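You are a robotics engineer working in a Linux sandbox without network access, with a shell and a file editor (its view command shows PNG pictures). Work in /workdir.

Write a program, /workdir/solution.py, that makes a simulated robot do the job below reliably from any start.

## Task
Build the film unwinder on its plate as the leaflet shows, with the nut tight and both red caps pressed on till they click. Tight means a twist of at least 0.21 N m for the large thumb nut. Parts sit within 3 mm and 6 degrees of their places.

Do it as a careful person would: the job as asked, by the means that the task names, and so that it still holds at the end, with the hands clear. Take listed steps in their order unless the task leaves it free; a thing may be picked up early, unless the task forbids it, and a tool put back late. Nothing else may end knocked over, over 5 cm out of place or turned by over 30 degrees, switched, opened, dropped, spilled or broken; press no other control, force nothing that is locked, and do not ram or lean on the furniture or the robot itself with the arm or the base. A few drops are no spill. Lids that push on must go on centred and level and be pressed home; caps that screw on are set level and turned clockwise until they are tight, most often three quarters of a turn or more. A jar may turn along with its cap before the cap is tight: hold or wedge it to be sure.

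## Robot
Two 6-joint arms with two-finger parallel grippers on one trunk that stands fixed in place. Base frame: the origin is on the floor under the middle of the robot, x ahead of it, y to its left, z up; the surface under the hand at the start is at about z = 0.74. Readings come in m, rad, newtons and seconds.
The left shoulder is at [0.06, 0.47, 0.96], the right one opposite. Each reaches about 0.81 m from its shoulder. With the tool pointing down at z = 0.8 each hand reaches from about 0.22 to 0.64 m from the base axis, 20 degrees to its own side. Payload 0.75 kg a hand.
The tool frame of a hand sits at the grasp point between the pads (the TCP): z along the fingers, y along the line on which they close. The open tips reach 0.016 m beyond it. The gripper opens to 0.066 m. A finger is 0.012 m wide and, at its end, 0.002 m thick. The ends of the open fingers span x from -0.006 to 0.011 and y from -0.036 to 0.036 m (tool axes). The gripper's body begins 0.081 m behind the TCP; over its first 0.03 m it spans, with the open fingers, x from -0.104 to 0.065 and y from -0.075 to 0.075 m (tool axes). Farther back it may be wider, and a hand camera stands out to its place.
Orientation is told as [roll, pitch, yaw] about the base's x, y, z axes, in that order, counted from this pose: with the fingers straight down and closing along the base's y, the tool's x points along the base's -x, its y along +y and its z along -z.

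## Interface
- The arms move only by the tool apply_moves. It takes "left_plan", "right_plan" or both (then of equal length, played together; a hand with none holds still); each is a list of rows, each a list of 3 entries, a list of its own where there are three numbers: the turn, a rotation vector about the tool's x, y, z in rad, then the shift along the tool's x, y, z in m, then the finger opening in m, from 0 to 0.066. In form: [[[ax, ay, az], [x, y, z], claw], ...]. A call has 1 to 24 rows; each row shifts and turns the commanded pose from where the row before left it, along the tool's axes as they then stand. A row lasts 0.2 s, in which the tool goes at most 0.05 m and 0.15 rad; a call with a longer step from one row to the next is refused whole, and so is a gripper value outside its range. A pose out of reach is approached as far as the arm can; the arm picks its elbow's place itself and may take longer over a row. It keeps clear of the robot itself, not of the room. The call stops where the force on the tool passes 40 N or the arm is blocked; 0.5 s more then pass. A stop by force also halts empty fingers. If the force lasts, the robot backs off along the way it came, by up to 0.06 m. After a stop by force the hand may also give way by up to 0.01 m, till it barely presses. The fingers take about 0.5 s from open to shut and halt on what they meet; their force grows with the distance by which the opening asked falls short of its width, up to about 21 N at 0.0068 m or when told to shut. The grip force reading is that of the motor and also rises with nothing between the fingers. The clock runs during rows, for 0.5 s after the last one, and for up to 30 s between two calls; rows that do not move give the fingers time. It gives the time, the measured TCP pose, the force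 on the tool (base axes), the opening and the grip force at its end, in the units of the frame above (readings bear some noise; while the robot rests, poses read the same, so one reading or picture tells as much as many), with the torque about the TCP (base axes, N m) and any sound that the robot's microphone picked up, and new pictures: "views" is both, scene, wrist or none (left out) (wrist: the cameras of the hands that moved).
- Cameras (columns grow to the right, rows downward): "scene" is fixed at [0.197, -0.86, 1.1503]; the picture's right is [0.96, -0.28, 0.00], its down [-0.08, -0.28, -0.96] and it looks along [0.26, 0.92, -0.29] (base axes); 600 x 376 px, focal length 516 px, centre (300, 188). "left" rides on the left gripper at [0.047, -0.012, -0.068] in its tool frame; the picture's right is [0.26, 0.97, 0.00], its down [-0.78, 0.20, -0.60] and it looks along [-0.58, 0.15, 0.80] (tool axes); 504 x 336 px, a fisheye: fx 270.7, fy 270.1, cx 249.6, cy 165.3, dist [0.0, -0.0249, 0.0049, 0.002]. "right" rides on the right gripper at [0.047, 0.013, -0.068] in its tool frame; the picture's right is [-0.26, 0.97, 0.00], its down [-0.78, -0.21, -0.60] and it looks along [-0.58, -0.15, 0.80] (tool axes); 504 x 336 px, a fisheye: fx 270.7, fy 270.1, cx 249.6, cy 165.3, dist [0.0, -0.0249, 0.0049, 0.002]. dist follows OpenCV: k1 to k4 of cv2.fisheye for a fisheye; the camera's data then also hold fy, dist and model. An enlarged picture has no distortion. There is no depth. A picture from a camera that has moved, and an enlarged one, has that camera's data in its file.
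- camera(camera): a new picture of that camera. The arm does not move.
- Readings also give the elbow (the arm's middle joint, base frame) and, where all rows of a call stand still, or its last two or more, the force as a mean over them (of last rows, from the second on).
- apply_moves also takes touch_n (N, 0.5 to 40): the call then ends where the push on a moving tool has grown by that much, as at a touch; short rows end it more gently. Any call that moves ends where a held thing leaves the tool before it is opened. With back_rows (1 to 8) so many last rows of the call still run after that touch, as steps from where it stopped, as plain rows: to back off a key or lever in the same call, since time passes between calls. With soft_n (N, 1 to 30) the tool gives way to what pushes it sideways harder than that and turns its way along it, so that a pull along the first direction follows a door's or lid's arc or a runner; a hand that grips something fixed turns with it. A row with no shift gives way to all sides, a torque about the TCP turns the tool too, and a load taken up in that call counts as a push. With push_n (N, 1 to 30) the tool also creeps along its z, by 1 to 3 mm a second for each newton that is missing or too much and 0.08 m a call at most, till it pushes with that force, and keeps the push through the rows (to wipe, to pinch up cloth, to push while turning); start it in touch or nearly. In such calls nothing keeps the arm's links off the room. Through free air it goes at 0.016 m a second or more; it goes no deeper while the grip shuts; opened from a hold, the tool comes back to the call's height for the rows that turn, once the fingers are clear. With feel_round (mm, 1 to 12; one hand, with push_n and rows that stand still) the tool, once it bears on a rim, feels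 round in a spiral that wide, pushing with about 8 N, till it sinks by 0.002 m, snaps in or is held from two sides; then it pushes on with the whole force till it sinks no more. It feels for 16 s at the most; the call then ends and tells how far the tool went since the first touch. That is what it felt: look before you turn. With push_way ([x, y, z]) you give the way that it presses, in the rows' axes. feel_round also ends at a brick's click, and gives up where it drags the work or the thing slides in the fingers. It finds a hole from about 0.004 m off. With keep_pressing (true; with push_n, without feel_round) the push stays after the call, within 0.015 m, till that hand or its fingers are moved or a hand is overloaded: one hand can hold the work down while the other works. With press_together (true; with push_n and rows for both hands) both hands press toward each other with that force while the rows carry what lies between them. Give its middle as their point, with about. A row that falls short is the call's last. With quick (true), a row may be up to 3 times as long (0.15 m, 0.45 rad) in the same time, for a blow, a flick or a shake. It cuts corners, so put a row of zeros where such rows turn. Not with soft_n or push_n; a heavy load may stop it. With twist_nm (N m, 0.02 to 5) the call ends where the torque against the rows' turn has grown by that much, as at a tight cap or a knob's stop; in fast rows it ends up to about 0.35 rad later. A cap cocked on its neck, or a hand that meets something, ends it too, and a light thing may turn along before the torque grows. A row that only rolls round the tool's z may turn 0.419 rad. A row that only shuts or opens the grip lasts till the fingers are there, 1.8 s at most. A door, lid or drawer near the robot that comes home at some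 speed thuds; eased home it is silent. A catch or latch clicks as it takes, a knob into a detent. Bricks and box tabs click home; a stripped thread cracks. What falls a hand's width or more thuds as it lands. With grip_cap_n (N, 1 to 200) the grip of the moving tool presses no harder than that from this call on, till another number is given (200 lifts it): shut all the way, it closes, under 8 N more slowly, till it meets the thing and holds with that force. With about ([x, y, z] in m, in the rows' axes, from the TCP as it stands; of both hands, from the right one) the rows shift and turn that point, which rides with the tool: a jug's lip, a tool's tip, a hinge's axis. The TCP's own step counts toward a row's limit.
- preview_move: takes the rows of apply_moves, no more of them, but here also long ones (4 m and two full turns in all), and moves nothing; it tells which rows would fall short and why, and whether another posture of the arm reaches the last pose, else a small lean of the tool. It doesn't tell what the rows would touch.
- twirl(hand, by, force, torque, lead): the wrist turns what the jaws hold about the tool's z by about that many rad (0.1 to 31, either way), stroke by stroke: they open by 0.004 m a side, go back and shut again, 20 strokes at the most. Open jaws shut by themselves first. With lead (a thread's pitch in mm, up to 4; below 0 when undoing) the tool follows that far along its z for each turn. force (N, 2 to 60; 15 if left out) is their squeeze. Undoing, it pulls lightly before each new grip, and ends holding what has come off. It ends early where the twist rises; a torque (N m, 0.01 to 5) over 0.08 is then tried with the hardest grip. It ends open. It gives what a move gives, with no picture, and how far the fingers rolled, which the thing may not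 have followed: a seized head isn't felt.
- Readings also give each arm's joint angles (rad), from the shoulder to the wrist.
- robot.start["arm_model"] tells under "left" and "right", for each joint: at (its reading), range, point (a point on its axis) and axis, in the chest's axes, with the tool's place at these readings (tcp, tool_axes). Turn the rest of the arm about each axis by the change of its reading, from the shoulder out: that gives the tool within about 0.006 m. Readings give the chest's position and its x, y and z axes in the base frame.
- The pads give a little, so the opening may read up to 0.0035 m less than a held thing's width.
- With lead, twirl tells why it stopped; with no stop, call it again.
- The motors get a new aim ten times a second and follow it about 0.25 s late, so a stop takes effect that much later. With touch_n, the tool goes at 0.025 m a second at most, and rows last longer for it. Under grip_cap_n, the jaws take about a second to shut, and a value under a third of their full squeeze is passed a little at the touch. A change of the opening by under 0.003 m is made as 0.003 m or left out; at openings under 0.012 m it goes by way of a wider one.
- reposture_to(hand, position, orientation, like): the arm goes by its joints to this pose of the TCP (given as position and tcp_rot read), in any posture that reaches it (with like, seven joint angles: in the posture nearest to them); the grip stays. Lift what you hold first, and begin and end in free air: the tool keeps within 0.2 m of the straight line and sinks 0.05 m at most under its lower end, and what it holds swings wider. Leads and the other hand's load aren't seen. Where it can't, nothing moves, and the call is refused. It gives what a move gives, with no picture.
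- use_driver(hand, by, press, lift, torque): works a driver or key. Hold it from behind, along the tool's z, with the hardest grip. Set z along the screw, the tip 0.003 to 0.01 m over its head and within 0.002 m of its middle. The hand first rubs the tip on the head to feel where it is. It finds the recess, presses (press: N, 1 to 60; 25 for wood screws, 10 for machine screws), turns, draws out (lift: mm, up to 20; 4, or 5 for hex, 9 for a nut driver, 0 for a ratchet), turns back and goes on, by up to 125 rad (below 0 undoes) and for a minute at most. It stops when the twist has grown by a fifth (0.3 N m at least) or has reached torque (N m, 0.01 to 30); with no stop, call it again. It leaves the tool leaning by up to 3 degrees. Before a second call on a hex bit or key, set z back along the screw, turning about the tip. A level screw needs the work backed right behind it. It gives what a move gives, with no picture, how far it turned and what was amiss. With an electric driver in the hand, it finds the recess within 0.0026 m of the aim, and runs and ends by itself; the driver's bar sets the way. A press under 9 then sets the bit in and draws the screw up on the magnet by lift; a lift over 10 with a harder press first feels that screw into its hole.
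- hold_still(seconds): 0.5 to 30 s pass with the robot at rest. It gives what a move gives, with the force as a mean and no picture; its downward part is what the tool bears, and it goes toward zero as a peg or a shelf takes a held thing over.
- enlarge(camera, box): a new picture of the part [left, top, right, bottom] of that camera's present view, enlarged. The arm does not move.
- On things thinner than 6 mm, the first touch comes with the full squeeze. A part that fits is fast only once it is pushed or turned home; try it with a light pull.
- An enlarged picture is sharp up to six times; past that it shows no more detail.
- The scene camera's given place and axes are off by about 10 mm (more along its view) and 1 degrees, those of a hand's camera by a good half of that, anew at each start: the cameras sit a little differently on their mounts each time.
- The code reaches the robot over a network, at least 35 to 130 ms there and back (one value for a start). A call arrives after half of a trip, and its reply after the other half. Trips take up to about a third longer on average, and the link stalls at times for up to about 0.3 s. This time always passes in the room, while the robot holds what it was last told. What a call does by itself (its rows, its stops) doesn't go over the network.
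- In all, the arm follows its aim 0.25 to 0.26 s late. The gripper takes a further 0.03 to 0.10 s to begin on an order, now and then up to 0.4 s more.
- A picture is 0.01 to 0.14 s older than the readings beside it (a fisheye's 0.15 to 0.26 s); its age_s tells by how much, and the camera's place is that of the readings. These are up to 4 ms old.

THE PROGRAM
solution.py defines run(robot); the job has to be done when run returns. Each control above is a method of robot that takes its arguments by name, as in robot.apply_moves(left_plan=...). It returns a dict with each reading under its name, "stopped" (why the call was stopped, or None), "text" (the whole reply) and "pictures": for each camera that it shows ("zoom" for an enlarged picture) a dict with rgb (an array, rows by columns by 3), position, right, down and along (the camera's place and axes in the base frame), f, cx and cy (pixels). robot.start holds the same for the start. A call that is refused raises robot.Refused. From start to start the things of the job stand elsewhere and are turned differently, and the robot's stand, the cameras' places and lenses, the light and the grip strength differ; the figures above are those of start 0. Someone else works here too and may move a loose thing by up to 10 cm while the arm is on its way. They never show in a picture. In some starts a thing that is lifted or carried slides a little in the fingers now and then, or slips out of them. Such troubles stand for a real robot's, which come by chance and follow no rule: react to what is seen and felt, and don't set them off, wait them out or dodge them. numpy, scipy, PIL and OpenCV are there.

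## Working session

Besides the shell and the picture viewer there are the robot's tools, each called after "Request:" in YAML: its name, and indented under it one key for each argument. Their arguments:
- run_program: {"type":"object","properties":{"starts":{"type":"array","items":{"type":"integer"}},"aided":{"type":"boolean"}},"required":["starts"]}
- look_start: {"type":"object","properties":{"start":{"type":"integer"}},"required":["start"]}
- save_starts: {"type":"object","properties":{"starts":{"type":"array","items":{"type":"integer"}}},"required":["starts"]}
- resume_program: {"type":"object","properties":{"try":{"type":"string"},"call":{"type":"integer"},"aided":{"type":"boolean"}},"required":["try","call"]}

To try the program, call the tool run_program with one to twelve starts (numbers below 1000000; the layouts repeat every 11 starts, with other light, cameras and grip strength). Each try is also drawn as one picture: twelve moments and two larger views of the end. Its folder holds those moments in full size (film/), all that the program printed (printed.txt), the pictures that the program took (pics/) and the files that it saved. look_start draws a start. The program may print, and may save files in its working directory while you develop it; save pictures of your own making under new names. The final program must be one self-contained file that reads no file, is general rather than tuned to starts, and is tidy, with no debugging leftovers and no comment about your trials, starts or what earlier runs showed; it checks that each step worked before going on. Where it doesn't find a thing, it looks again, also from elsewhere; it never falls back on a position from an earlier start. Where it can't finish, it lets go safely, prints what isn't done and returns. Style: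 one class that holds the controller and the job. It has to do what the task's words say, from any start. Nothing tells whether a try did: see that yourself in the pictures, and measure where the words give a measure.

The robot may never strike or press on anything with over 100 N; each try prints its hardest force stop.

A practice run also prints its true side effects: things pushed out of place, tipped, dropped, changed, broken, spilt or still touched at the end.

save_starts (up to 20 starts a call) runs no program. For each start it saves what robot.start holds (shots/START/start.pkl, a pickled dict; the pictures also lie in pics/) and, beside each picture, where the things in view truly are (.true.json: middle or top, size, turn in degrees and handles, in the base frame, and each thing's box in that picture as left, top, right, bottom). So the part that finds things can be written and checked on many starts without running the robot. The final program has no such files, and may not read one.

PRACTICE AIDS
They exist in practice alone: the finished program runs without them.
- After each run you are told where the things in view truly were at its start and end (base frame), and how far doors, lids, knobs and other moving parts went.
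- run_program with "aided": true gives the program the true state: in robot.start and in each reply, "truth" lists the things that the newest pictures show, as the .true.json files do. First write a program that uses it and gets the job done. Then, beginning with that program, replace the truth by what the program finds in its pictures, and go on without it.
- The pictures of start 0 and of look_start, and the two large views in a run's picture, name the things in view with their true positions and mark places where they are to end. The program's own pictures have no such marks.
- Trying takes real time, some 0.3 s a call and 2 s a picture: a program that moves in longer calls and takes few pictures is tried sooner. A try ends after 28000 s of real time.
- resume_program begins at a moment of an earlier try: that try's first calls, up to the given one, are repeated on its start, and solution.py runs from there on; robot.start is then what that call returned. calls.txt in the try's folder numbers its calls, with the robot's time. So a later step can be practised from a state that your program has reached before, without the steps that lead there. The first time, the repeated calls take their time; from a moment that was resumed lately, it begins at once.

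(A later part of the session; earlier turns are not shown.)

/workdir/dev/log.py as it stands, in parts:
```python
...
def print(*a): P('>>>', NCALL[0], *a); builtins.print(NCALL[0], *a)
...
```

Request:
run_program:
  starts: [22,23,24,25,26,27]

```text
start 22: the program ran to its end; ended at 790 s after 678 calls; force stops 0; side effects: none; picture: runs/023_start22/film.png
truly, at the start (base frame, m): brake washer middle [0.625, -0.157, 0.744], turned 161.0 degrees; roll hub middle [0.28, -0.224, 0.756], turned -105.0 degrees; guard film roll middle [0.322, 0.089, 0.755], turned -88.0 degrees; clamp disc middle [0.248, -0.064, 0.747], turned -46.0 degrees; black guide roller middle [0.474, -0.236, 0.762], turned -136.0 degrees; white guide roller middle [0.625, -0.224, 0.762], turned -103.0 degrees; large thumb nut middle [0.367, -0.096, 0.747], turned 87.0 degrees; red end cap middle [0.524, -0.284, 0.747], turned -118.0 degrees; red end cap middle [0.606, -0.048, 0.747], turned -148.0 degrees; yellow lead middle [0.326, 0.179, 0.743]; red tape gun middle [0.409, -0.421, 0.769], turned 10.0 degrees; yellow plug middle [0.451, 0.157, 0.746], turned 90.0 degrees; blue lead middle [0.326, 0.267, 0.743]; yellow plug middle [0.451, 0.201, 0.746], turned 90.0 degrees; blue plug middle [0.451, 0.245, 0.746], turned 90.0 degrees; blue plug middle [0.451, 0.289, 0.746], turned 90.0 degrees
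truly, at the end (base frame, m): roll hub middle [0.48, -0.07, 0.772], turned -117.0 degrees; guard film roll middle [0.479, -0.072, 0.774], turned -115.0 degrees; clamp disc middle [0.48, -0.071, 0.796], turned -71.0 degrees; black guide roller middle [0.447, -0.167, 0.77], turned -129.0 degrees; white guide roller middle [0.514, -0.167, 0.77], turned -95.0 degrees; large thumb nut middle [0.48, -0.07, 0.81], turned 79.0 degrees; red end cap middle [0.524, -0.284, 0.747], turned -118.0 degrees; red end cap middle [0.606, -0.048, 0.747], turned -148.0 degrees; red lead middle [0.326, 0.355, 0.743]; blue lead middle [0.326, 0.267, 0.743]; red tape gun middle [0.409, -0.421, 0.769], turned 10.0 degrees; red plug middle [0.451, 0.333, 0.746], turned 90.0 degrees; yellow lead middle [0.326, 0.179, 0.743]; red plug middle [0.451, 0.377, 0.746], turned 90.0 degrees; blue plug middle [0.451, 0.289, 0.746], turned 90.0 degrees; white plug middle [0.451, 0.421, 0.746], turned 90.0 degrees
truly, parts that move: brown carton left bottom flap turns from 90 (shut) to 0 (open) degrees: 0 at the start, 0 to 0 on the way, 0 at the end; brown carton left wall turns from 90 (shut) to 0 (open) degrees: 2 at the start, 2 to 2 on the way, 2 at the end
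575 Mishap: the black roller is not seen on its post
586 Mishap: the black roller is not where it was seen
597 Mishap: the black roller is not where it was seen
608 Mishap: the black roller is not where it was seen
619 Mishap: the black roller is not where it was seen
630 Mishap: the black roller is not where it was seen
661 Mishap: the left hand met something
675 Mishap: the left hand met something
675 Giving up: the left hand met something. Not fitted: black roller, red cap, red cap.

start 23: the program ran to its end; ended at 795 s after 687 calls; force stops 0; side effects: none; picture: runs/023_start23/film.png
truly, at the start (base frame, m): brake washer middle [0.605, 0.219, 0.744], turned 96.0 degrees; roll hub middle [0.314, -0.094, 0.756], turned -85.0 degrees; guard film roll middle [0.386, 0.209, 0.755], turned 17.0 degrees; clamp disc middle [0.326, 0.041, 0.747], turned 85.0 degrees; black guide roller middle [0.515, -0.081, 0.762], turned -125.0 degrees; white guide roller middle [0.587, -0.134, 0.762], turned 42.0 degrees; large thumb nut middle [0.412, 0.06, 0.747], turned -45.0 degrees; red end cap middle [0.63, 0.087, 0.747], turned -104.0 degrees; red end cap middle [0.441, -0.051, 0.747], turned -60.0 degrees; yellow plug middle [0.501, 0.307, 0.746], turned 90.0 degrees; yellow plug middle [0.501, 0.351, 0.746], turned 90.0 degrees; yellow lead middle [0.376, 0.329, 0.743]; blue plug middle [0.501, 0.395, 0.746], turned 90.0 degrees; blue plug middle [0.501, 0.439, 0.746], turned 90.0 degrees; blue lead middle [0.376, 0.417, 0.743]; red plug middle [0.501, 0.483, 0.746], turned 90.0 degrees
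truly, at the end (base frame, m): brake washer middle [0.53, 0.08, 0.752], turned 79.0 degrees; roll hub middle [0.53, 0.08, 0.772], turned -59.0 degrees; guard film roll middle [0.531, 0.081, 0.774], turned -20.0 degrees; clamp disc middle [0.531, 0.08, 0.796], turned 102.0 degrees; black guide roller middle [0.497, -0.017, 0.77], turned -124.0 degrees; white guide roller middle [0.563, -0.016, 0.77], turned 25.0 degrees; large thumb nut middle [0.53, 0.08, 0.81], turned -47.0 degrees; red end cap middle [0.497, -0.017, 0.801], turned -37.0 degrees; red end cap middle [0.563, -0.017, 0.801], turned -8.0 degrees; brown carton left bottom flap middle [0.33, -0.435, 0.748], turned to 0.0 degrees (shut 90.0, open 0.0); yellow lead middle [0.376, 0.329, 0.743]; brown carton front bottom flap middle [0.326, -0.465, 0.742], turned to 0.0 degrees (shut 90.0, open 0.0); blue lead middle [0.376, 0.417, 0.743]; brown carton left wall middle [0.405, -0.435, 0.748], turned to 2.0 degrees (shut 90.0, open 0.0); red lead middle [0.376, 0.505, 0.743]; red tape gun middle [0.459, -0.271, 0.769], turned 10.0 degrees
truly, parts that move: brown carton left bottom flap turns from 90 (shut) to 0 (open) degrees: 0 at the start, 0 to 0 on the way, 0 at the end; brown carton left wall turns from 90 (shut) to 0 (open) degrees: 2 at the start, 2 to 2 on the way, 2 at the end; brown carton front bottom flap turns from 90 (shut) to 0 (open) degrees: 0 at the start, 0 to 0 on the way, 0 at the end; brown carton left top flap turns from 90 (shut) to 0 (open) degrees: 0 at the start, 0 to 0 on the way, 0 at the end; brown carton back bottom flap turns from 90 (shut) to 0 (open) degrees: 0 at the start, 0 to 0 on the way, 0 at the end
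153 Mishap: the roll hub is not seen on its post
572 Mishap: the black roller is not seen on its post
684 The film unwinder is built.

start 24: the program ran to its end; ended at 786 s after 664 calls; force stops 0; side effects: none; picture: runs/023_start24/film.png
truly, at the start (base frame, m): brake washer middle [0.302, -0.053, 0.744], turned 84.0 degrees; roll hub middle [0.318, -0.261, 0.756], turned -88.0 degrees; guard film roll middle [0.334, 0.071, 0.755], turned -61.0 degrees; clamp disc middle [0.507, 0.069, 0.747], turned -151.0 degrees; black guide roller middle [0.344, -0.154, 0.762], turned -97.0 degrees; white guide roller middle [0.369, -0.097, 0.762], turned -70.0 degrees; large thumb nut middle [0.514, -0.272, 0.747], turned 14.0 degrees; red end cap middle [0.616, -0.184, 0.747], turned 154.0 degrees; red end cap middle [0.587, -0.117, 0.747], turned 85.0 degrees; yellow lead middle [0.326, 0.179, 0.743]; red tape gun middle [0.409, -0.421, 0.769], turned 10.0 degrees; yellow plug middle [0.451, 0.157, 0.746], turned 90.0 degrees; yellow plug middle [0.451, 0.201, 0.746], turned 90.0 degrees; blue lead middle [0.326, 0.267, 0.743]; blue plug middle [0.451, 0.245, 0.746], turned 90.0 degrees; blue plug middle [0.451, 0.289, 0.746], turned 90.0 degrees
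truly, at the end (base frame, m): brake washer middle [0.479, -0.07, 0.752], turned 60.0 degrees; roll hub middle [0.48, -0.071, 0.772], turned -75.0 degrees; guard film roll middle [0.48, -0.071, 0.774], turned -81.0 degrees; clamp disc middle [0.48, -0.07, 0.796], turned 148.0 degrees; black guide roller middle [0.448, -0.167, 0.77], turned -114.0 degrees; white guide roller middle [0.513, -0.167, 0.77], turned -87.0 degrees; large thumb nut middle [0.48, -0.07, 0.81], turned 23.0 degrees; red end cap middle [0.447, -0.167, 0.801], turned 164.0 degrees; red end cap middle [0.513, -0.167, 0.801], turned 83.0 degrees; red lead middle [0.326, 0.355, 0.743]; blue lead middle [0.326, 0.267, 0.743]; red tape gun middle [0.409, -0.421, 0.769], turned 10.0 degrees; yellow lead middle [0.326, 0.179, 0.743]; red plug middle [0.451, 0.333, 0.746], turned 90.0 degrees; red plug middle [0.451, 0.377, 0.746], turned 90.0 degrees; blue plug middle [0.451, 0.289, 0.746], turned 90.0 degrees
truly, parts that move: brown carton left top flap turns from 90 (shut) to 0 (open) degrees: 0 at the start, 0 to 0 on the way, 0 at the end; brown carton left bottom flap turns from 90 (shut) to 0 (open) degrees: 0 at the start, 0 to 0 on the way, 0 at the end; brown carton left wall turns from 90 (shut) to 0 (open) degrees: 2 at the start, 2 to 2 on the way, 2 at the end
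575 Mishap: the black roller is not seen on its post
661 The film unwinder is built.

start 25: the program ran to its end; ended at 508 s after 550 calls; force stops 0; side effects: none; picture: runs/023_start25/film.png
truly, at the start (base frame, m): brake washer middle [0.608, -0.058, 0.744], turned 115.0 degrees; roll hub middle [0.324, -0.2, 0.756], turned -88.0 degrees; guard film roll middle [0.321, 0.085, 0.755], turned -180.0 degrees; clamp disc middle [0.291, -0.048, 0.747], turned 150.0 degrees; black guide roller middle [0.466, -0.212, 0.762], turned -1.0 degrees; white guide roller middle [0.605, -0.289, 0.762], turned 0.0 degrees; large thumb nut middle [0.592, -0.167, 0.747], turned -163.0 degrees; red end cap middle [0.551, 0.15, 0.747], turned 108.0 degrees; red end cap middle [0.507, 0.142, 0.747], turned 76.0 degrees; red tape gun middle [0.409, -0.371, 0.769], turned 10.0 degrees; yellow lead middle [0.326, 0.229, 0.743]; yellow plug middle [0.451, 0.207, 0.746], turned 90.0 degrees; yellow plug middle [0.451, 0.251, 0.746], turned 90.0 degrees; blue lead middle [0.326, 0.317, 0.743]; blue plug middle [0.451, 0.295, 0.746], turned 90.0 degrees; brown carton left top flap middle [0.43, -0.535, 0.748], turned to 0.0 degrees (shut 90.0, open 0.0)
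truly, at the end (base frame, m): brake washer middle [0.63, -0.007, 0.744], turned 113.0 degrees; roll hub middle [0.324, -0.2, 0.756], turned -88.0 degrees; guard film roll middle [0.321, 0.085, 0.755], turned -180.0 degrees; clamp disc middle [0.291, -0.048, 0.747], turned 150.0 degrees; black guide roller middle [0.466, -0.212, 0.762], turned -1.0 degrees; white guide roller middle [0.605, -0.289, 0.762], turned 0.0 degrees; large thumb nut middle [0.592, -0.167, 0.747], turned -163.0 degrees; red end cap middle [0.551, 0.15, 0.747], turned 108.0 degrees; red end cap middle [0.507, 0.142, 0.747], turned 76.0 degrees; blue lead middle [0.326, 0.317, 0.743]; red lead middle [0.326, 0.405, 0.743]; red tape gun middle [0.409, -0.371, 0.769], turned 10.0 degrees; yellow lead middle [0.326, 0.229, 0.743]; brown carton left bottom flap middle [0.28, -0.535, 0.748], turned to 0.0 degrees (shut 90.0, open 0.0); blue plug middle [0.451, 0.339, 0.746], turned 90.0 degrees; red plug middle [0.451, 0.383, 0.746], turned 90.0 degrees
truly, parts that move: brown carton left top flap turns from 90 (shut) to 0 (open) degrees: 0 at the start, 0 to 0 on the way, 0 at the end; brown carton left wall turns from 90 (shut) to 0 (open) degrees: 2 at the start, 2 to 2 on the way, 2 at the end; brown carton left bottom flap turns from 90 (shut) to 0 (open) degrees: 0 at the start, 0 to 0 on the way, 0 at the end
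55 Mishap: the brake washer is not where it was seen
137 Mishap: the fingers met something at the brake washer
205 Mishap: the fingers met something at the brake washer
275 Mishap: the fingers met something at the brake washer
343 Mishap: the fingers met something at the brake washer
412 Mishap: the fingers met something at the brake washer
479 Mishap: the fingers met something at the brake washer
547 Mishap: the fingers met something at the brake washer
547 Giving up: the fingers met something at the brake washer. Not fitted: brake washer, roll hub, film roll, clamp disc, thumb nut, white roller, black roller, red cap, red cap.

start 26: the program ran to its end; ended at 779 s after 613 calls; force stops 0; side effects: none; picture: runs/023_start26/film.png
truly, at the start (base frame, m): brake washer middle [0.214, -0.134, 0.744], turned -169.0 degrees; roll hub middle [0.311, -0.288, 0.756], turned -145.0 degrees; guard film roll middle [0.315, 0.017, 0.755], turned -127.0 degrees; clamp disc middle [0.318, -0.136, 0.747], turned -34.0 degrees; black guide roller middle [0.594, -0.138, 0.762], turned 55.0 degrees; white guide roller middle [0.431, -0.008, 0.762], turned -2.0 degrees; large thumb nut middle [0.601, -0.224, 0.747], turned -117.0 degrees; red end cap middle [0.556, -0.323, 0.747], turned -91.0 degrees; red end cap middle [0.595, -0.346, 0.747], turned 45.0 degrees; red tape gun middle [0.409, -0.471, 0.769], turned 10.0 degrees; yellow lead middle [0.326, 0.129, 0.743]; yellow plug middle [0.451, 0.107, 0.746], turned 90.0 degrees; blue lead middle [0.326, 0.217, 0.743]; yellow plug middle [0.451, 0.151, 0.746], turned 90.0 degrees; blue plug middle [0.451, 0.195, 0.746], turned 90.0 degrees; blue plug middle [0.451, 0.239, 0.746], turned 90.0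 degrees
truly, at the end (base frame, m): brake washer middle [0.481, -0.12, 0.752], turned -56.0 degrees; roll hub middle [0.48, -0.119, 0.772], turned -136.0 degrees; guard film roll middle [0.481, -0.119, 0.774], turned -153.0 degrees; clamp disc middle [0.48, -0.119, 0.796], turned -42.0 degrees; black guide roller middle [0.447, -0.217, 0.77], turned 102.0 degrees; white guide roller middle [0.513, -0.217, 0.77], turned -19.0 degrees; large thumb nut middle [0.48, -0.12, 0.81], turned -119.0 degrees; red end cap middle [0.447, -0.217, 0.801], turned -31.0 degrees; red end cap middle [0.513, -0.217, 0.801], turned 97.0 degrees; red lead middle [0.326, 0.305, 0.743]; blue lead middle [0.326, 0.217, 0.743]; red tape gun middle [0.409, -0.471, 0.769], turned 10.0 degrees; white plug middle [0.451, 0.371, 0.746], turned 90.0 degrees; red plug middle [0.451, 0.327, 0.746], turned 90.0 degrees; red plug middle [0.451, 0.283, 0.746], turned 90.0 degrees; blue plug middle [0.451, 0.239, 0.746], turned 90.0 degrees
610 The film unwinder is built.

start 27: the program ran to its end; ended at 767 s after 641 calls; force stops 0; side effects: none; picture: runs/023_start27/film.png
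truly, at the start (base frame, m): brake washer middle [0.537, 0.033, 0.744], turned -77.0 degrees; roll hub middle [0.281, -0.255, 0.756], turned 80.0 degrees; guard film roll middle [0.323, 0.079, 0.755], turned -94.0 degrees; clamp disc middle [0.278, -0.118, 0.747], turned -156.0 degrees; black guide roller middle [0.321, -0.008, 0.762], turned 78.0 degrees; white guide roller middle [0.484, -0.299, 0.762], turned 29.0 degrees; large thumb nut middle [0.583, -0.062, 0.747], turned -56.0 degrees; red end cap middle [0.394, -0.083, 0.747], turned 139.0 degrees; red end cap middle [0.409, -0.269, 0.747], turned -51.0 degrees; yellow lead middle [0.326, 0.179, 0.743]; yellow plug middle [0.451, 0.157, 0.746], turned 90.0 degrees; yellow plug middle [0.451, 0.201, 0.746], turned 90.0 degrees; red tape gun middle [0.409, -0.421, 0.769], turned 10.0 degrees; blue plug middle [0.451, 0.245, 0.746], turned 90.0 degrees; blue lead middle [0.326, 0.267, 0.743]; blue plug middle [0.451, 0.289, 0.746], turned 90.0 degrees
truly, at the end (base frame, m): brake washer middle [0.48, -0.07, 0.752], turned -52.0 degrees; roll hub middle [0.48, -0.07, 0.772], turned 79.0 degrees; guard film roll middle [0.479, -0.07, 0.774], turned -121.0 degrees; clamp disc middle [0.48, -0.071, 0.796], turned -176.0 degrees; black guide roller middle [0.446, -0.167, 0.77], turned 52.0 degrees; white guide roller middle [0.513, -0.167, 0.77], turned 39.0 degrees; large thumb nut middle [0.48, -0.07, 0.81], turned -69.0 degrees; red end cap middle [0.513, -0.167, 0.801], turned 148.0 degrees; red end cap middle [0.447, -0.167, 0.801], turned -49.0 degrees; red lead middle [0.326, 0.355, 0.743]; blue lead middle [0.326, 0.267, 0.743]; red tape gun middle [0.409, -0.421, 0.769], turned 10.0 degrees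; red plug middle [0.451, 0.333, 0.746], turned 90.0 degrees; yellow lead middle [0.326, 0.179, 0.743]; red plug middle [0.451, 0.377, 0.746], turned 90.0 degrees; blue plug middle [0.451, 0.289, 0.746], turned 90.0 degrees
truly, parts that move: brown carton left bottom flap turns from 90 (shut) to 0 (open) degrees: 0 at the start, 0 to 0 on the way, 0 at the end; brown carton left wall turns from 90 (shut) to 0 (open) degrees: 2 at the start, 2 to 2 on the way, 2 at the end; brown carton left top flap turns from 90 (shut) to 0 (open) degrees: 0 at the start, 0 to 0 on the way, 0 at the end; brown carton front top flap turns from 90 (shut) to 0 (open) degrees: 0 at the start, 0 to 0 on the way, 0 at the end
638 The film unwinder is built.
```

```bash
cd /workdir && mkdir -p bak && cp -r src bak/src_023 && awk '/ADVANCE 70/,/>>> 137/' runs/023_start25/log.txt | cut -c1-200 | head -40; grep -n ADVANCE runs/023_start25/log.txt | head -5
```

```text
34:ADVANCE 48 brake washer
46:ADVANCE 56 brake washer
54:ADVANCE 69 brake washer
129:ADVANCE 138 brake washer
203:ADVANCE 206 brake washer
```

```bash
cd /workdir && for s in 22 23 24 26 27; do echo == $s; grep 'inspect' runs/023_start$s/log.txt | grep -v 'thumb nut' | cut -c1-120 | sed 's/array//;s/.*inspect//' | tr '\n' ';'; echo; grep 'wring\|stroke\|peck' runs/023_start$s/log.txt | cut -c1-150; done; grep 'fit 57[59]\|plate 57' runs/023_start22/log.txt | cut -c1-140; python3 dev/show.py 023_start22 v/a.png 575 578 580 586
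```

```text
== 22
 True ('brake washer', ([ 1.1, 35.2, -0.1])); True ('roll hub', ([ 0.4, 35.1,  7.7])); True ('film roll', ([-0.2, 34. , 10.2])); True ('clamp disc', ([ 0.3, 34.7, 40.3])); True ('white roller', ([ 33.8, -61.7,  -0.1])); False ('black roller', None); True ('black roller', ([-32.5, -57.9,  24.9])); True ('black roller', ([-32.4, -57.7,  25.6])); True ('black roller', ([-32.9, -57.3,  41.3])); True ('black roller', ([-32.4, -57.7,  26.8])); True ('black roller', ([-32.4, -57.2,  26.4])); False ('black roller', None);
stroke {'hand': 'right', 'lean': np.float64(0.08), 'first': np.float64(2.4), 'last': np.float64(-1.05), 'merit': np.float64(2.07)}
[387-410 t=519] wring  [1, 2, 3, 1, 6, 4, 0, 1, 1, 3, 0, 2, 1, 3, 4, 4, 5, 6, 5, 5, 3, 7, 5]
[420-443 t=559] wring  [0, 5, 2, 0, 0, 2, 2, 2, 3, 2, -1, 5, 3, 4, 4, 4, 5, 7, 17, 25, 28, 32, 41]
[529-531 t=642] peck False [ -0.5  -0.1 -44.5  -3.7   2.3  -1.8]
[531-533 t=646] peck False [  0.   -1.3 -44.5   1.3   7.1  -8.3]
[533-535 t=651] peck False [ -0.2  -0.3 -44.1  -1.5   7.6  -6.4]
[535-537 t=655] peck False [ -1.8  -1.2 -44.3   0.3   5.2  -6.4]
[537-539 t=660] peck False [  1.1  -1.7 -44.3  -0.7   8.1  -9.4]
[539-541 t=664] peck False [ -1.1   0.8 -44.2  -4.3   8.1  -2.6]
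[541-543 t=668] peck False [  0.   -1.5 -44.2   5.6   2.9  -9.1]
== 23
 True ('brake washer', ([ 0.8, 34.4, -0.4])); False ('roll hub', None); True ('roll hub', ([ 0.1, 35. ,  9.3])); True ('film roll', ([ 0.8, 34.5, 10.2])); True ('clamp disc', ([ 0.9, 34.7, 40.1])); True ('white roller', ([ 33.6, -61.6,   0.1])); False ('black roller', None); True ('black roller', ([-36.9, -64.8,   2.1])); True ('red cap', ([ 33.4, -62.3,  45.9])); True ('red cap', ([-31.5, -62.1,  45.8]));
stroke {'hand': 'left', 'lean': np.float64(0.38), 'first': np.float64(0.45), 'last': np.float64(-1.8), 'merit': np.float64(0.82)}
[424-439 t=548] wring  [-1, 1, -1, -4, -4, -2, -3, 8, -4, -4, -6, -4, 0, 0, 2]
[448-459 t=572] wring  [-4, 1, 0, -2, -6, -2, -6, 20, 30, 30, 33]
[656-657 t=751] peck True [ -1.8  -3.4 -54.4  -6.6  -4.9   0.2]
[660-662 t=758] peck False [ -1.2  -3.7 -53.9   3.7  -7.8   2.8]
[662-664 t=762] peck False [ -0.6  -2.7 -54.8  -5.2  -3.9   3.6]
[664-666 t=767] peck False [ -2.9  -2.9 -57.5   2.2  -0.9  -0.5]
[666-667 t=770] peck True [ -1.   -0.7 -55.9  10.    5.9  21.3]
[674-676 t=780] peck False [ -1.2   2.6 -51.7  -3.   -0.9  12.7]
[676-677 t=784] peck True [ -1.3  -1.1 -46.1  -4.6  -3.   23.4]
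== 24
 True ('brake washer', ([ 0.3, 35.6, -0.6])); True ('roll hub', ([ 0.1, 35.4,  7.4])); True ('film roll', ([ 0.6, 34.9, 10.1])); True ('clamp disc', ([ 0.1, 34.5, 39.8])); True ('white roller', ([ 33. , -62.2,  -0.2])); False ('black roller', None); True ('black roller', ([-30.1, -59.8,   1.2])); True ('red cap', ([ 33.2, -62.1,  44.8])); True ('red cap', ([-33.1, -61.9,  45.5]));
[89-90 t=107] peck True [ -0.4   1.  -43.7  -5.2  -4.4   6.1]
stroke {'hand': 'right', 'lean': np.float64(0.15), 'first': np.float64(2.25), 'last': np.float64(-0.75), 'merit': np.float64(1.81)}
[403-423 t=546] wring  [8, 3, 4, 3, 2, 5, 1, 6, -2, 5, 0, 1, 1, 3, 8, 0, 4, 12, 7, 2]
[431-451 t=580] wring  [3, 5, 3, 3, 1, 5, 3, 5, 5, 1, 1, 3, 0, -1, 3, 1, 3, 1, 3, 3]
[461-472 t=607] wring  [2, 2, 4, -2, -1, 4, 4, -2, 28, 33, 38]
== 26
 True ('brake washer', ([ 0.4, 35.6,  0.3])); True ('roll hub', ([ 1.2, 36.2, 10. ])); True ('film roll', ([ 1.2, 36.7, 10.6])); True ('clamp disc', ([ 0.6, 36.3, 41. ])); True ('white roller', ([ 33.2, -61.4,  -0.1])); True ('black roller', ([-33.1, -61.5,  -0.3])); True ('red cap', ([ 33.5, -62. ,  45.3])); True ('red cap', ([-32.7, -61.9,  45.1]));
[194-196 t=216] peck False [  0.6   2.3 -69.2   8.3  -0.2   7.8]
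[196-198 t=220] peck False [  0.6   0.7 -71.6  10.3   2.3   6.1]
[198-199 t=224] peck True [ -0.6  -0.  -69.6  -3.9  14.6   9.2]
stroke {'hand': 'right', 'lean': np.float64(0.08), 'first': np.float64(2.4), 'last': np.float64(-1.2), 'merit': np.float64(2.78)}
[423-434 t=597] wring  [1, 3, 0, 1, 1, -2, 3, 2, 25, 33, 41]
== 27
 True ('brake washer', ([-0.5, 34.3, -0.6])); True ('roll hub', ([ 0. , 35. ,  8.2])); True ('film roll', ([ 1.3, 36.2, 10.5])); True ('clamp disc', ([ 0.6, 35.2, 40.3])); True ('white roller', ([ 33.7, -61.9,  -0.3])); True ('black roller', ([-37.3, -62.8,   0.9])); True ('red cap', ([ 33.3, -62.1,  44.8])); True ('red cap', ([-32.7, -62.1,  44.9]));
stroke {'hand': 'right', 'lean': np.float64(0.15), 'first': np.float64(2.25), 'last': np.float64(-0.75), 'merit': np.float64(1.81)}
[419-439 t=559] wring  [4, 3, 1, 1, 1, 0, 1, 2, 3, 0, 3, 2, 3, 3, 6, 5, 6, -2, 10, 7]
[449-464 t=591] wring  [5, 4, 3, 3, -2, 0, -1, -2, 19, 28, 26, 18, 20, 35, 33]
[500-501 t=627] peck True [  0.5   1.4 -40.    5.2  -3.3 -10.8]
[547-549 t=676] peck False [  0.    0.3 -44.4  -1.6  -3.8   3.2]
[549-551 t=680] peck False [ -0.7  -0.8 -42.5   2.1   3.3  -0.3]
[551-552 t=684] peck True [  0.    1.2 -37.3  -3.6   3.2   5.6]
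    fit 575 black roller share 0.23 n 33 moved [ -4.4   0.9   2.2 -11.   65.7   0.1] tilt [65.6 11. ]
    fit 575 black roller share 0.23 n 33 moved [ -4.4   0.9   2.2 -11.   65.7   0.1] tilt [65.6 11. ]
    fit 575 black roller share 0.23 n 33 moved [ -1.6  -1.1   5.3 -26.9 -23.9   0.3] tilt [-23.9  26.9]
    fit 575 black roller share 0.15 n 21 moved [-1.1 -0.9 -0.1 32.9 16.5 -0.3] tilt [ 16.5 -32.9]
    fit 575 black roller share 0.22 n 31 moved [ -0.9  -0.7  -2.5 -52.    3.8   0.6] tilt [ 3.8 52. ]
    fit 575 black roller share 0.22 n 32 moved [ 0.   0.  -1.2 -6.4 16.7 -0. ] tilt [16.7  6.4]
    fit 575 black roller share 0.22 n 31 moved [-0.3 -0.  -1.6 49.2 23.1 -0.1] tilt [ 23.1 -49.2]
    fit 575 black roller share 0.12 n 18 moved [ 0.6 -1.2 -2.4 54.5  6.2  0.2] tilt [  6.2 -54.5]
    fit 575 black roller share 0.18 n 19 moved [-0.4 -0.  -1.2 12.3 19.8 -0.1] tilt [ 19.7 -12.3]
```

View /workdir/v/a.png

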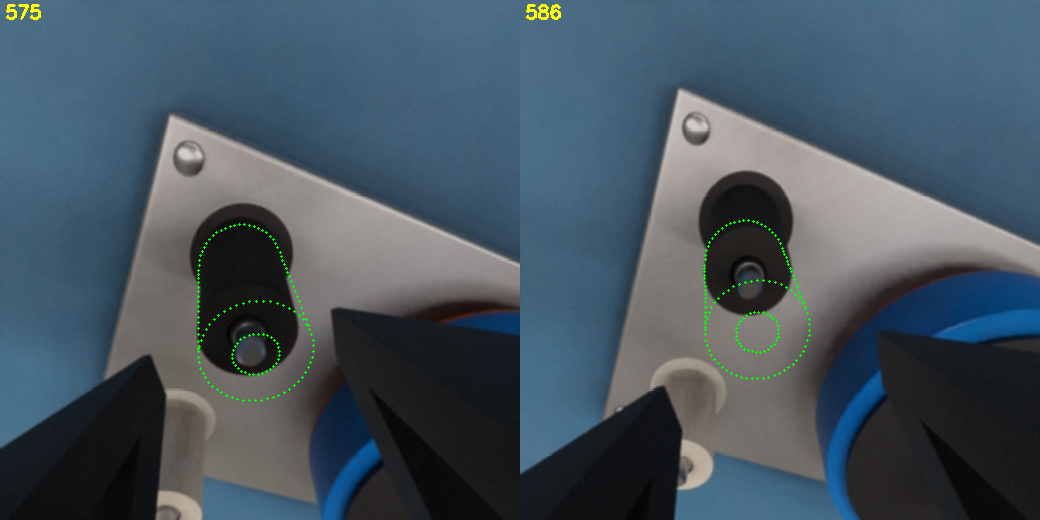

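```bash
cd /workdir && cat > L.sh <<'EOF'
#!/bin/bash
# L.sh run from to [width]: log lines between two call numbers
python3 - "$@" <<'PY'
import sys, re
run, a, b = sys.argv[1], int(sys.argv[2]), int(sys.argv[3]); w = int(sys.argv[4]) if len(sys.argv) > 4 else 175; n = 0
for l in open(f'/workdir/runs/{run}/log.txt'):
    m = re.match(r'\s*(?:[cg]|fit|plate|!!|>>>|ADVANCE) (\d+)', l) or re.match(r'\[\d+-(\d+)', l)
    if m: n = int(m.group(1))
    if a <= n <= b: print(re.sub(r'\[ ', '[', re.sub(r' +', ' ', l.strip().replace('array', '')))[:w])
PY
EOF
chmod +x L.sh; ./L.sh 023_start25 69 92; echo; ./L.sh 023_start26 183 200
```

```text
[69-69 t=87] take_stock [('brake washer', [630, -14, 740]), ('roll hub', [326, -204, 740]), ('film roll', [324, 82, 740]), ('clamp disc', [294, -54, 740]), ('thumb nut', [594,
[56-69 t=87] search
ADVANCE 69 brake washer
[69-69 t=87] plan ('brake washer', {'hand': 'right', 'lean': 0.75, 'side': 0, 'cost': 3.63, 'taking': 0.6, 'leaving': -0.3, 'stop': None})
g 70 l to [270. 350. 1000.] miss [-2.1 0.7 -6. 15.9 30.6 0. ] lead [-0.7 -13.7 8.8 -3.3 10.3 -4.3] q3 2.15 F [6.9 -4.5 2.2]
g 71 r to [623.8 -18.2 870. ] miss [2.4 2.4 2.6 10.9 -11.9 4.7] lead [-4.5 13.6 -15.8 11.2 -11.4 -10.9] q3 0.68 F [-14.1 -11.2 1.4]
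g 72 r to [623.8 -18.2 794.3] miss [-2.1 -0.9 -2.2 -7.5 4. 0.9] lead [-2.4 2.2 7.9 0.3 -12.4 0.3] q3 0.69 F [-2.6 -1.6 3.1]
c 73 ask [-1.7 -0.8 -6.7] got [-2. -2. -9.3] at [150.3 49.1 27.9] F [3.4 2.4 2.5] lead [1.9 6.2 5.5 10.2 -3.3 -6.8] w 56.1
[72-73 t=96] settle True [-0.2 1. -1. 2.3 2.8 0.2]
fit 75 brake washer share 1.00 n 120 moved [3. -2.9 0.9 -1.2 -4.2 -0. ] tilt [-4.2 1.2]
[73-75 t=98] measure
c 76 ask [2.5 -1.4 -4.3] got [1.7 0. -4.7] at [151.7 49.1 21.8] F [-16.1 -13. 4.5] lead [-4.8 -0.2 6.2 12.2 -8.9 -7.9] w 56.1
[75-77 t=99] settle True [0.6 -0.7 -2.2 4.2 -0.1 -3.8]
c 78 ask [0.4 -0.4 -6. ] got [1.9 -0.4 -3.6] at [154.4 47.6 18.4] F [2.7 3.4 3. ] lead [-1.9 8.5 3.5 -5.1 -0.9 6.7] w 56.1
c 79 ask [-0.8 -0.2 -6. ] got [-1.4 -2.4 -10. ] at [153. 45.2 8.4] F [-12.5 -10.5 4.4] lead [-1.7 6. -1.5 10.4 -1.6 -7.3] w 56.1
c 80 ask [0.1 1.2 -4.8] got [1.3 3.1 1.4] at [154.3 48.3 9.8] F [1.4 2.1 3.2] lead [-1.5 4.9 7.5 0.9 -7.9 0.3] w 56.1
c 81 ask [-0.7 -0.6 -5.5] got [0.6 0.9 2.8] at [154.9 49.2 12.7] F [-18.6 -15. 5. ] lead [-1.5 8.5 7. -7. -9.8 11.8] w 56.1
c 82 ask [-1.1 -1.2 -6. ] got [-0.9 -2.6 -6.3] at [154. 46.7 6.4] F [4.1 3.3 2. ] lead [-2. 4.6 6.3 8.9 -5.4 -3.7] w 56.1
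c 83 ask [-0.6 0.4 -3.8] got [0.8 1.9 3.9] at [154.9 48.5 10.3] F [-13.7 -11.7 3.7] lead [-2.2 7.2 -1.6 11. -6.7 -3.7] w 56.1
c 84 ask [-1.1 -0.8 -5.8] got [-0.2 0.2 -0. ] at [154.7 48.7 10.3] F [-4.7 -4.2 3. ] lead [-1.2 7.5 -4.4 2.2 -6. -0.8] w 56.1
c 85 ask [-0.9 -0.9 -5.7] got [1.2 0.5 2.5] at [155.9 49.2 12.8] F [-16.9 -13.9 4.8] lead [-1.7 8.5 -3.3 4.7 -4.8 -3.2] w 56.1
c 86 ask [-1.7 -1.2 -6. ] got [0.2 -0. -0.4] at [156.1 49.2 12.4] F [4.6 3.5 3.3] lead [-1.5 6.6 -0.7 4.3 2.2 3.5] w 56.1
c 87 ask [-1.8 -1.2 -6. ] got [0.9 0.1 3.8] at [157. 49.3 16.2] F [-18.8 -15.4 5.8] lead [-1.6 6.4 15.1 5.5 -14.6 -3.7] w 56.1
c 88 ask [-2.3 -1.2 -6. ] got [-3.3 -1.3 -7.7] at [153.7 48. 8.5] F [2.7 0.7 3.6] lead [2. 6.1 13.7 8.1 -11.6 -7.7] w 56.1
c 89 ask [-0.4 -0.4 -4.8] got [-0.2 0.5 0.3] at [153.5 48.5 8.8] F [-14.3 -12.5 4.5] lead [1.7 7.5 -1.2 4.5 -10.1 -1.5] w 56.1
c 90 ask [-0.3 -0.7 -5. ] got [1.1 0.8 1.3] at [154.6 49.3 10. ] F [-8.8 -9.3 4.8] lead [1.4 5.2 -1. 4.1 -7.9 -1.3] w 56.1
c 91 ask [-0.9 -1.2 -5.6] got [1.2 0.7 4.1] at [155.8 50. 14.2] F [-17.6 -14.7 4.4] lead [2. 9.1 0.7 -2.5 -3.6 5.8] w 56.1
c 92 ask [-1.6 -1.6 -6. ] got [0.4 -0.3 0.3] at [156.1 49.7 14.4] F [-3.5 -4.1 3.5] lead [1.4 8.6 0.2 6.1 2.8 -0.8] w 56.1

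c 183 ask [-0.7 0.2 -1.3] got [-2. -1.4 -7.8] at [-1.2 33.3 65.8] F [13.9 8.9 -3.1] lead [3.6 -34.6 -6. 0.1 -0. -1.2] w 13.2
c 184 ask [0.9 1.3 4.1] got [0.4 0.7 3.6] at [-0.8 34. 69.4] F [13. 7.5 -3.3] lead [4.8 -34.3 -8.7 -1.9 0.5 3.2] w 13.2
[181-187 t=205] settle True [-0.3 0.3 0.9 1.3 3.3 -2.6]
c 188 ask [-0.1 0.1 -2.5] got [0.8 1.6 0.7] at [1. 36.3 70.8] F [5.6 4.6 -2.1] lead [1.2 -31. -1.7 1. -3.7 3.2] w 13.2
c 189 ask [-0.5 -0.7 -2.5] got [0.1 0.1 0.2] at [1.1 36.3 70.9] F [8.9 5.5 -2.4] lead [1.2 -31.1 -0.8 0. -1.6 -5.4] w 13.2
c 190 ask [-0.6 -0.7 -2.5] got [0. -0.4 0.1] at [1.1 36. 71. ] F [11.3 7.4 -3.3] lead [2.1 -30.7 -1.2 -2. 7.3 4.6] w 13.2
c 191 ask [-0.6 -0.5 -2.5] got [-0.6 -1.1 -1.6] at [0.5 34.9 69.4] F [11.7 7.8 -3.8] lead [2.8 -31.3 -5. -1.9 11.5 5.2] w 13.2
c 192 ask [-0.2 0. -2.5] got [-1.4 -1.2 0.1] at [-0.9 33.7 69.6] F [0.1 0.4 -5.3] lead [2.9 -30.4 -5.5 -0.5 3.5 -0.4] w 13.2
c 193 ask [0.5 0.7 -2.5] got [1.3 1.2 -0.5] at [0.4 34.9 69. ] F [-1.7 0.2 2.1] lead [-2.2 7.8 -2.6 5.5 -1.9 -2.9] w 13.2
[187-194 t=211] lower False [0.2 0.8 -21.6 4. 2.8 0.5]
[194-196 t=216] peck False [0.6 2.3 -69.2 8.3 -0.2 7.8]
[196-198 t=220] peck False [0.6 0.7 -71.6 10.3 2.3 6.1]
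[198-199 t=224] peck True [-0.6 -0. -69.6 -3.9 14.6 9.2]
c 200 ask [-0. 0. -2.5] got [-1.6 0.2 -3.4] at [-0.1 36.3 66.2] F [-9.9 -7.7 -1. ] lead [-0. 9.3 -18. 5.3 7.9 -3.4] w 13.2
```

```bash
cd /workdir && ./L.sh 023_start22 514 529; ./L.sh 023_start22 544 562; echo; ./L.sh 023_start23 640 682
```

```text
c 514 ask [0.1 -1.9 -15.7] got [-0.1 -1.5 -12.5] at [-33.2 -61.1 72.6] F [0.7 1.5 3.5] lead [-7.3 9.2 17.4 1.7 -21.8 -9.6] w 20.6
c 515 ask [0.2 -0.7 -5.7] got [0.7 -1.8 -7.2] at [-32.5 -62.9 65.4] F [0.9 0.7 3.3] lead [-4.3 5.5 18.4 0.5 -22.2 -10.5] w 20.6
[513-515 t=627] settle True [-0.5 1. -1.4 1.7 -3.3 4.2]
plate 517 right share 0.92 n 99 moved [0.2 -0.1 -0.2 -8.5 17.9 -0.6]
fit 519 black roller share 0.85 n 112 moved [0.1 0.8 0.6 21.5 18. 0. ] tilt [23.6 -18.8]
fit 519 black roller share 0.86 n 113 moved [-0.2 0.6 5.6 21.4 18. 0. ] tilt [23.6 -18.8]
fit 519 black roller share 0.85 n 112 moved [0.3 1. -4.4 21.5 17.9 0. ] tilt [23.5 -18.8]
fit 519 black roller share 0.85 n 112 moved [4.2 3.6 0.9 21.5 18. 0. ] tilt [23.6 -18.8]
fit 519 black roller share 0.85 n 112 moved [-4. -2.1 0.2 21.5 17.9 0. ] tilt [23.5 -18.8]
fit 519 black roller share 0.85 n 112 moved [4.9 4. 0. 134.8 -146.9 -0.6] tilt [23.4 -18.8]
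fit 519 black roller share 0.86 n 114 moved [-4.7 -2.5 -0. -91.6 183.1 0. ] tilt [23.6 -18.8]
fit 519 black roller share 0.86 n 113 moved [-0.4 0.4 9.5 21.5 18. 0. ] tilt [23.6 -18.9]
[517-519 t=629] gauge True
c 520 ask [-0.1 0.5 -3.3] got [0.6 0.1 -3.1] at [-32.2 -62.6 62.1] F [2.3 1.1 4. ] lead [2.5 5.9 15. -3.9 -18.1 -5. ] w 20.6
c 521 ask [-0.7 0.5 -0.9] got [0. -0.1 -1. ] at [-32.2 -62.7 61.1] F [-0.1 0.3 3. ] lead [5.4 6.7 13.1 -6.6 -14.7 -0.2] w 20.6
[519-522 t=632] settle True [0.4 -0.7 -0.2 -2.8 -2.1 -1.5]
c 523 ask [0.2 -0.3 -2.5] got [0.5 0.5 -1.9] at [-32.9 -60.8 58.3] F [2.1 1.2 3.2] lead [1.8 7.1 13.2 -4.7 -11.9 -2.5] w 20.6
c 524 ask [-0.1 -0.6 -2.5] got [-0.8 -2.2 -4.8] at [-33.7 -63.1 53.5] F [-5.1 -3.5 1.9] lead [1.2 3.7 11. 0.9 -13.1 -5.6] w 20.6
c 525 ask [0.4 0.5 -2.5] got [-0.1 0.3 -2.3] at [-33.8 -62.8 51.2] F [-5. -3.3 2.8] lead [0.7 4. 14.8 5.7 -20.1 -6.1] w 20.6
c 526 ask [0.4 0.4 -2.5] got [1.5 1.3 -4.3] at [-32.3 -61.5 46.9] F [0.8 1.2 3.9] lead [-1. 2. 14.1 -0.9 -10.4 -6.4] w 20.6
c 527 ask [-0.3 -0.2 -2.5] got [0.1 -1.3 -2.4] at [-32.2 -62.8 44.5] F [0.8 0.8 5.7] lead [4.3 4.2 17.2 -1.6 -15.9 -5.4] w 20.6
c 528 ask [-0.4 0.4 -2.5] got [0.5 0.3 -0.2] at [-31.7 -62.5 44.3] F [2.1 -0.4 13.8] lead [4.2 9.1 19.4 5.6 -19.2 -4.8] w 20.6
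[522-529 t=638] lower False [-1.4 0.3 -8.4 -0.1 2.4 -1.5]
g 544 r to [449.3 -171. 853.2] miss [-1.6 -1.1 3.6 -1.5 -2.5 -0.7] lead [0.3 -46. 8.4 0.8 -1.3 -4.5] q3 1.47 F [0.3 -0.4 -4.5]
g 545 r to [450.4 -170.9 872.7] miss [0.5 1.5 4.4 8.2 -6.5 1.7] lead [-3.3 -42. 6.8 3.6 -2.1 -1.5] q3 1.46 F [-0.7 0. -5.6]
c 546 ask [0.6 1.5 -10.9] got [-0.6 0.3 -11.8] at [-34.4 -63.6 67.3] F [1.6 1.5 3.5] lead [-2.5 1.7 18.4 2.4 -16.9 -8.7] w 20.6
c 547 ask [1.1 1.2 -1.4] got [1.3 1.7 -3.7] at [-33.1 -61.8 63.6] F [2.4 1.3 3.7] lead [1.4 -3. 18.1 -1.6 -11.8 -9.3] w 20.6
[545-547 t=671] settle True [0.1 -0.2 0.4 1.5 -2.7 0.9]
plate 549 right share 0.91 n 99 moved [0.1 0.2 -0.2 -5.6 14.1 -0.2]
fit 551 black roller share 0.84 n 109 moved [0.3 -0.3 0.2 -12.1 -8.8 -0. ] tilt [-3.6 14.8]
fit 551 black roller share 0.84 n 109 moved [-0. -0.4 5.2 -12.1 -8.8 -0. ] tilt [-3.6 14.8]
fit 551 black roller share 0.84 n 109 moved [0.7 -0.2 -4.7 -12.1 -8.7 -0. ] tilt [-3.5 14.8]
fit 551 black roller share 0.84 n 109 moved [4.4 2.5 0.6 -12.1 -8.8 -0. ] tilt [-3.6 14.8]
fit 551 black roller share 0.84 n 109 moved [-3.8 -3.2 -0.1 -12. -8.8 -0. ] tilt [-3.6 14.8]
fit 551 black roller share 0.84 n 109 moved [5. 2.9 -0.2 101.7 -173.2 -0. ] tilt [-3.6 14.8]
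fit 551 black roller share 0.85 n 110 moved [-4.3 -3.6 -0.5 -126.7 154.9 0. ] tilt [-3.7 14.7]
fit 551 black roller share 0.84 n 109 moved [-0.3 -0.5 9.2 -12.1 -8.8 -0. ] tilt [-3.6 14.8]
[549-551 t=674] gauge True
c 552 ask [0.5 0.2 -1.7] got [-1.5 -0.4 -4.6] at [-35.1 -62.7 58.5] F [0.9 2.2 2.4] lead [-2.9 0.7 14.6 -3.7 -13.6 -6.9] w 20.6
[551-554 t=677] settle True [-0.3 0.7 2.1 4.3 1.6 -0.8]
c 555 ask [-0.1 0.3 -2.5] got [-1.5 0.3 -4.5] at [-34.1 -62.5 53.4] F [-2.5 -1.8 2.1] lead [-3.5 -0.2 15.9 3.3 -19.7 -9.1] w 20.6
c 556 ask [0.6 0.2 -2.5] got [0.2 0.3 -2.9] at [-33.9 -62.2 50.5] F [2. 1.3 3.4] lead [-4.1 4.8 15.8 3.3 -19.9 -8. ] w 20.6
c 557 ask [0.4 0.1 -2.5] got [-0. -0.4 -3.4] at [-33.9 -62.5 47.1] F [-1.2 -0.4 3. ] lead [-3.8 1.9 19.4 3. -25.6 -5.1] w 20.6
c 558 ask [0.4 0.3 -2.5] got [0.5 1. -3.3] at [-33.4 -61.6 43.7] F [0.9 1.5 3.2] lead [-3.7 6.5 14.2 0.2 -15.8 -0.6] w 20.6
c 559 ask [0.1 -0.2 -2.5] got [0.1 -0.2 -2.7] at [-33.3 -61.7 41. ] F [0.7 2. 3.4] lead [-2.2 5.9 14.7 -7.5 -16.3 1.3] w 20.6
c 560 ask [0.1 -0.1 -2.5] got [-0.1 0. -2.5] at [-33.4 -61.7 38.6] F [0.3 -0.3 3.7] lead [1.6 6.2 14. -7.1 -15.9 -0.6] w 20.6
c 561 ask [0.2 -0.1 -2. ] got [0.1 -0. -2.4] at [-33.3 -61.8 36.2] F [0.9 1.1 4.7] lead [2.1 4.1 16.3 -8.6 -18.1 -0.1] w 20.6
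[554-561 t=682] lower True [0.3 -0.2 -0.2 -0.3 -2.8 1.2]
c 562 ask [0. 0. -5.] got [0.2 0.1 -5.5] at [-33.1 -61.7 30.7] F [1.5 2.1 3.2] lead [1.9 3.3 18.5 -7.5 -19.1 -1.7] w 20.6

plate 641 left share 1.00 n 87 moved [1.3 -0.4 1.9 3.9 6.6 1. ]
fit 643 red cap share 0.92 n 70 moved [-0.1 0.1 1.9 0.3 7.9 -0. ] tilt [10.3 3.6]
[641-643 t=738] gauge True
c 644 ask [1. 1.1 -2.5] got [0.3 2.7 -9.6] at [-33.9 -60.7 54.6] F [-1.4 2.8 3.7] lead [4.1 -5. 17.7 10.5 -8. 4.3] w 17.0
c 645 ask [0.7 -1. 4.4] got [-0.5 0.5 -0.3] at [-34.4 -60.2 54.3] F [1.2 -1.8 -1.9] lead [3.2 -33.6 16.4 10.4 -11.4 5.1] w 17.0
c 646 ask [1.1 -1.4 4.6] got [0.5 -0.5 0. ] at [-33.9 -60.7 54.3] F [4.6 -9.2 -4.1] lead [-1.2 -41. 17.3 9. -12.2 12.9] w 17.0
c 647 ask [0.7 -1.1 4.6] got [-0.1 -0.3 -0.3] at [-34. -61. 54.] F [2. -3.1 -3.7] lead [-0.9 -42.6 4.1 14.1 -0.1 -0.7] w 17.0
c 648 ask [0.8 -0.8 4.8] got [1. -1.3 5.4] at [-33. -62.2 59.4] F [-1.1 2.3 -4.2] lead [-0.4 -45.9 6.6 10.6 -1.7 4.7] w 17.0
[643-648 t=742] settle True [-0. 0.2 0.6 -1.5 -3.6 1.8]
c 649 ask [-0. 0. -2.5] got [0.6 0.4 1.2] at [-32.4 -61.8 60.6] F [-0.7 2.8 -4. ] lead [0.3 -45.4 9.3 11. -5.2 8.8] w 17.0
c 650 ask [-0.3 -0.1 -2.5] got [-0.8 -0.8 -2.9] at [-33.1 -62.6 57.7] F [9.3 -14.8 -4.9] lead [-0.1 -46.1 18.3 3.8 -8.5 8.2] w 17.0
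c 651 ask [0. 0.3 -2.5] got [-0. 0.1 -0. ] at [-33.1 -62.5 57.7] F [5.7 -7.7 -5.5] lead [0.2 -45.8 18.1 2.5 -2.4 4.9] w 17.0
c 652 ask [0. 0.2 -2.5] got [0.4 1.7 -3.8] at [-32.8 -60.8 53.9] F [-0.8 -0.1 4. ] lead [5.4 4.4 14.6 7.2 -2.9 13. ] w 17.0
c 653 ask [-0.1 -0.6 -2.5] got [-0.4 -1.1 -3.8] at [-33.2 -61.8 50.1] F [-1.8 3.2 3.3] lead [3.9 3.4 12.4 13.8 -4.5 8.3] w 17.0
c 654 ask [0. -0. -2.5] got [-0. -0.2 -2.6] at [-33.2 -62. 47.5] F [-7.4 12.4 6.1] lead [3.7 3.1 9.7 14.9 -3.4 11.9] w 17.0
c 655 ask [0. 0. -2.5] got [0.7 -0.5 -0.2] at [-32.5 -62.5 47.3] F [-2.3 4. 6.5] lead [2.9 6.5 13.5 14.8 -11.6 11.1] w 17.0
[648-656 t=748] lower False [0. 1.2 -15.4 3.6 -0.8 7.8]
[656-657 t=751] peck True [-1.8 -3.4 -54.4 -6.6 -4.9 0.2]
c 658 ask [0. 0. -2.5] got [0.8 -0.4 -0.7] at [-31.1 -58.4 53.7] F [-1. -1.8 7.7] lead [-1.2 5.6 25. 13.3 -12.1 4.2] w 17.0
c 659 ask [-0.2 0.1 -2.5] got [0.7 -0.4 -0.2] at [-30.4 -58.8 53.5] F [-3.3 1.9 9.9] lead [-1.1 7.2 27.8 20.2 -12.8 10.5] w 17.0
[657-660 t=754] lower False [-1.1 -1. -12.9 -9.5 1. -2.5]
[660-662 t=758] peck False [-1.2 -3.7 -53.9 3.7 -7.8 2.8]
[662-664 t=762] peck False [-0.6 -2.7 -54.8 -5.2 -3.9 3.6]
[664-666 t=767] peck False [-2.9 -2.9 -57.5 2.2 -0.9 -0.5]
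[666-667 t=770] peck True [-1. -0.7 -55.9 10. 5.9 21.3]
c 668 ask [0. 0. -2.5] got [-0.4 0.8 -2.1] at [-30.9 -61.4 53.8] F [-9. 13.7 6.1] lead [4.6 9.1 -1.1 16.1 2.3 -0.1] w 17.0
c 669 ask [0.1 -0.2 -2.5] got [1.2 -1.2 0. ] at [-29.7 -62.6 53.8] F [-9. 13.8 7.7] lead [3.8 9. 4.2 22.4 0.6 2.6] w 17.0
c 670 ask [-0.2 0.1 -2.5] got [0.4 -0.5 0. ] at [-29.3 -63.1 53.9] F [-9.3 14. 7.5] lead [3.6 12.9 2.6 26.9 3. -1.5] w 17.0
c 671 ask [-0.5 0.4 -2.5] got [0.1 -0.3 0. ] at [-29.2 -63.4 53.9] F [-4.2 5.6 8. ] lead [3.6 17.6 -0.6 31.5 7. -5.1] w 17.0
c 672 ask [-0.6 0.5 -2.5] got [-0. -0.2 -0. ] at [-29.2 -63.5 53.8] F [-7.6 12.8 11. ] lead [3.6 19.3 3.7 30.8 4.7 -2.4] w 17.0
c 673 ask [-0.6 0.6 -2.5] got [0.2 -0.1 0.1] at [-29. -63.6 53.9] F [-4.9 9. 11.5] lead [3.8 22.2 5.1 32.4 5.7 2.7] w 17.0
[667-674 t=776] lower False [-1.6 1.4 -12.9 -1.6 11. 21.1]
[674-676 t=780] peck False [-1.2 2.6 -51.7 -3. -0.9 12.7]
!! 677 apply_moves {'heard': 'snap'} None
[676-677 t=784] peck True [-1.3 -1.1 -46.1 -4.6 -3. 23.4]
c 678 ask [0. 0. -2.5] got [-0.2 -0. 0.1] at [-32.8 -62.8 46.2] F [-9.6 13.8 9.2] lead [3.2 14.4 4.4 14.1 0.1 6.2] w 17.0
[677-679 t=785] lower False [0.1 -0. -5.1 -3.1 -7.8 17.7]
[648-679 t=785] work_down True ('red cap', ([-32.7, -62.7, 46.1]))
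[636-679 t=785] thread_on
[679-680 t=786] press_cap True
[680-681 t=788] let_go
g 682 l to [490.6 -18.8 842.7] miss [1. -1.1 11.9 -10.7 -8.9 9. ] lead [0.2 -48.5 5.6 14.4 1.8 1.1] q3 0.89 F [2.4 -5.6 -5.4]
```

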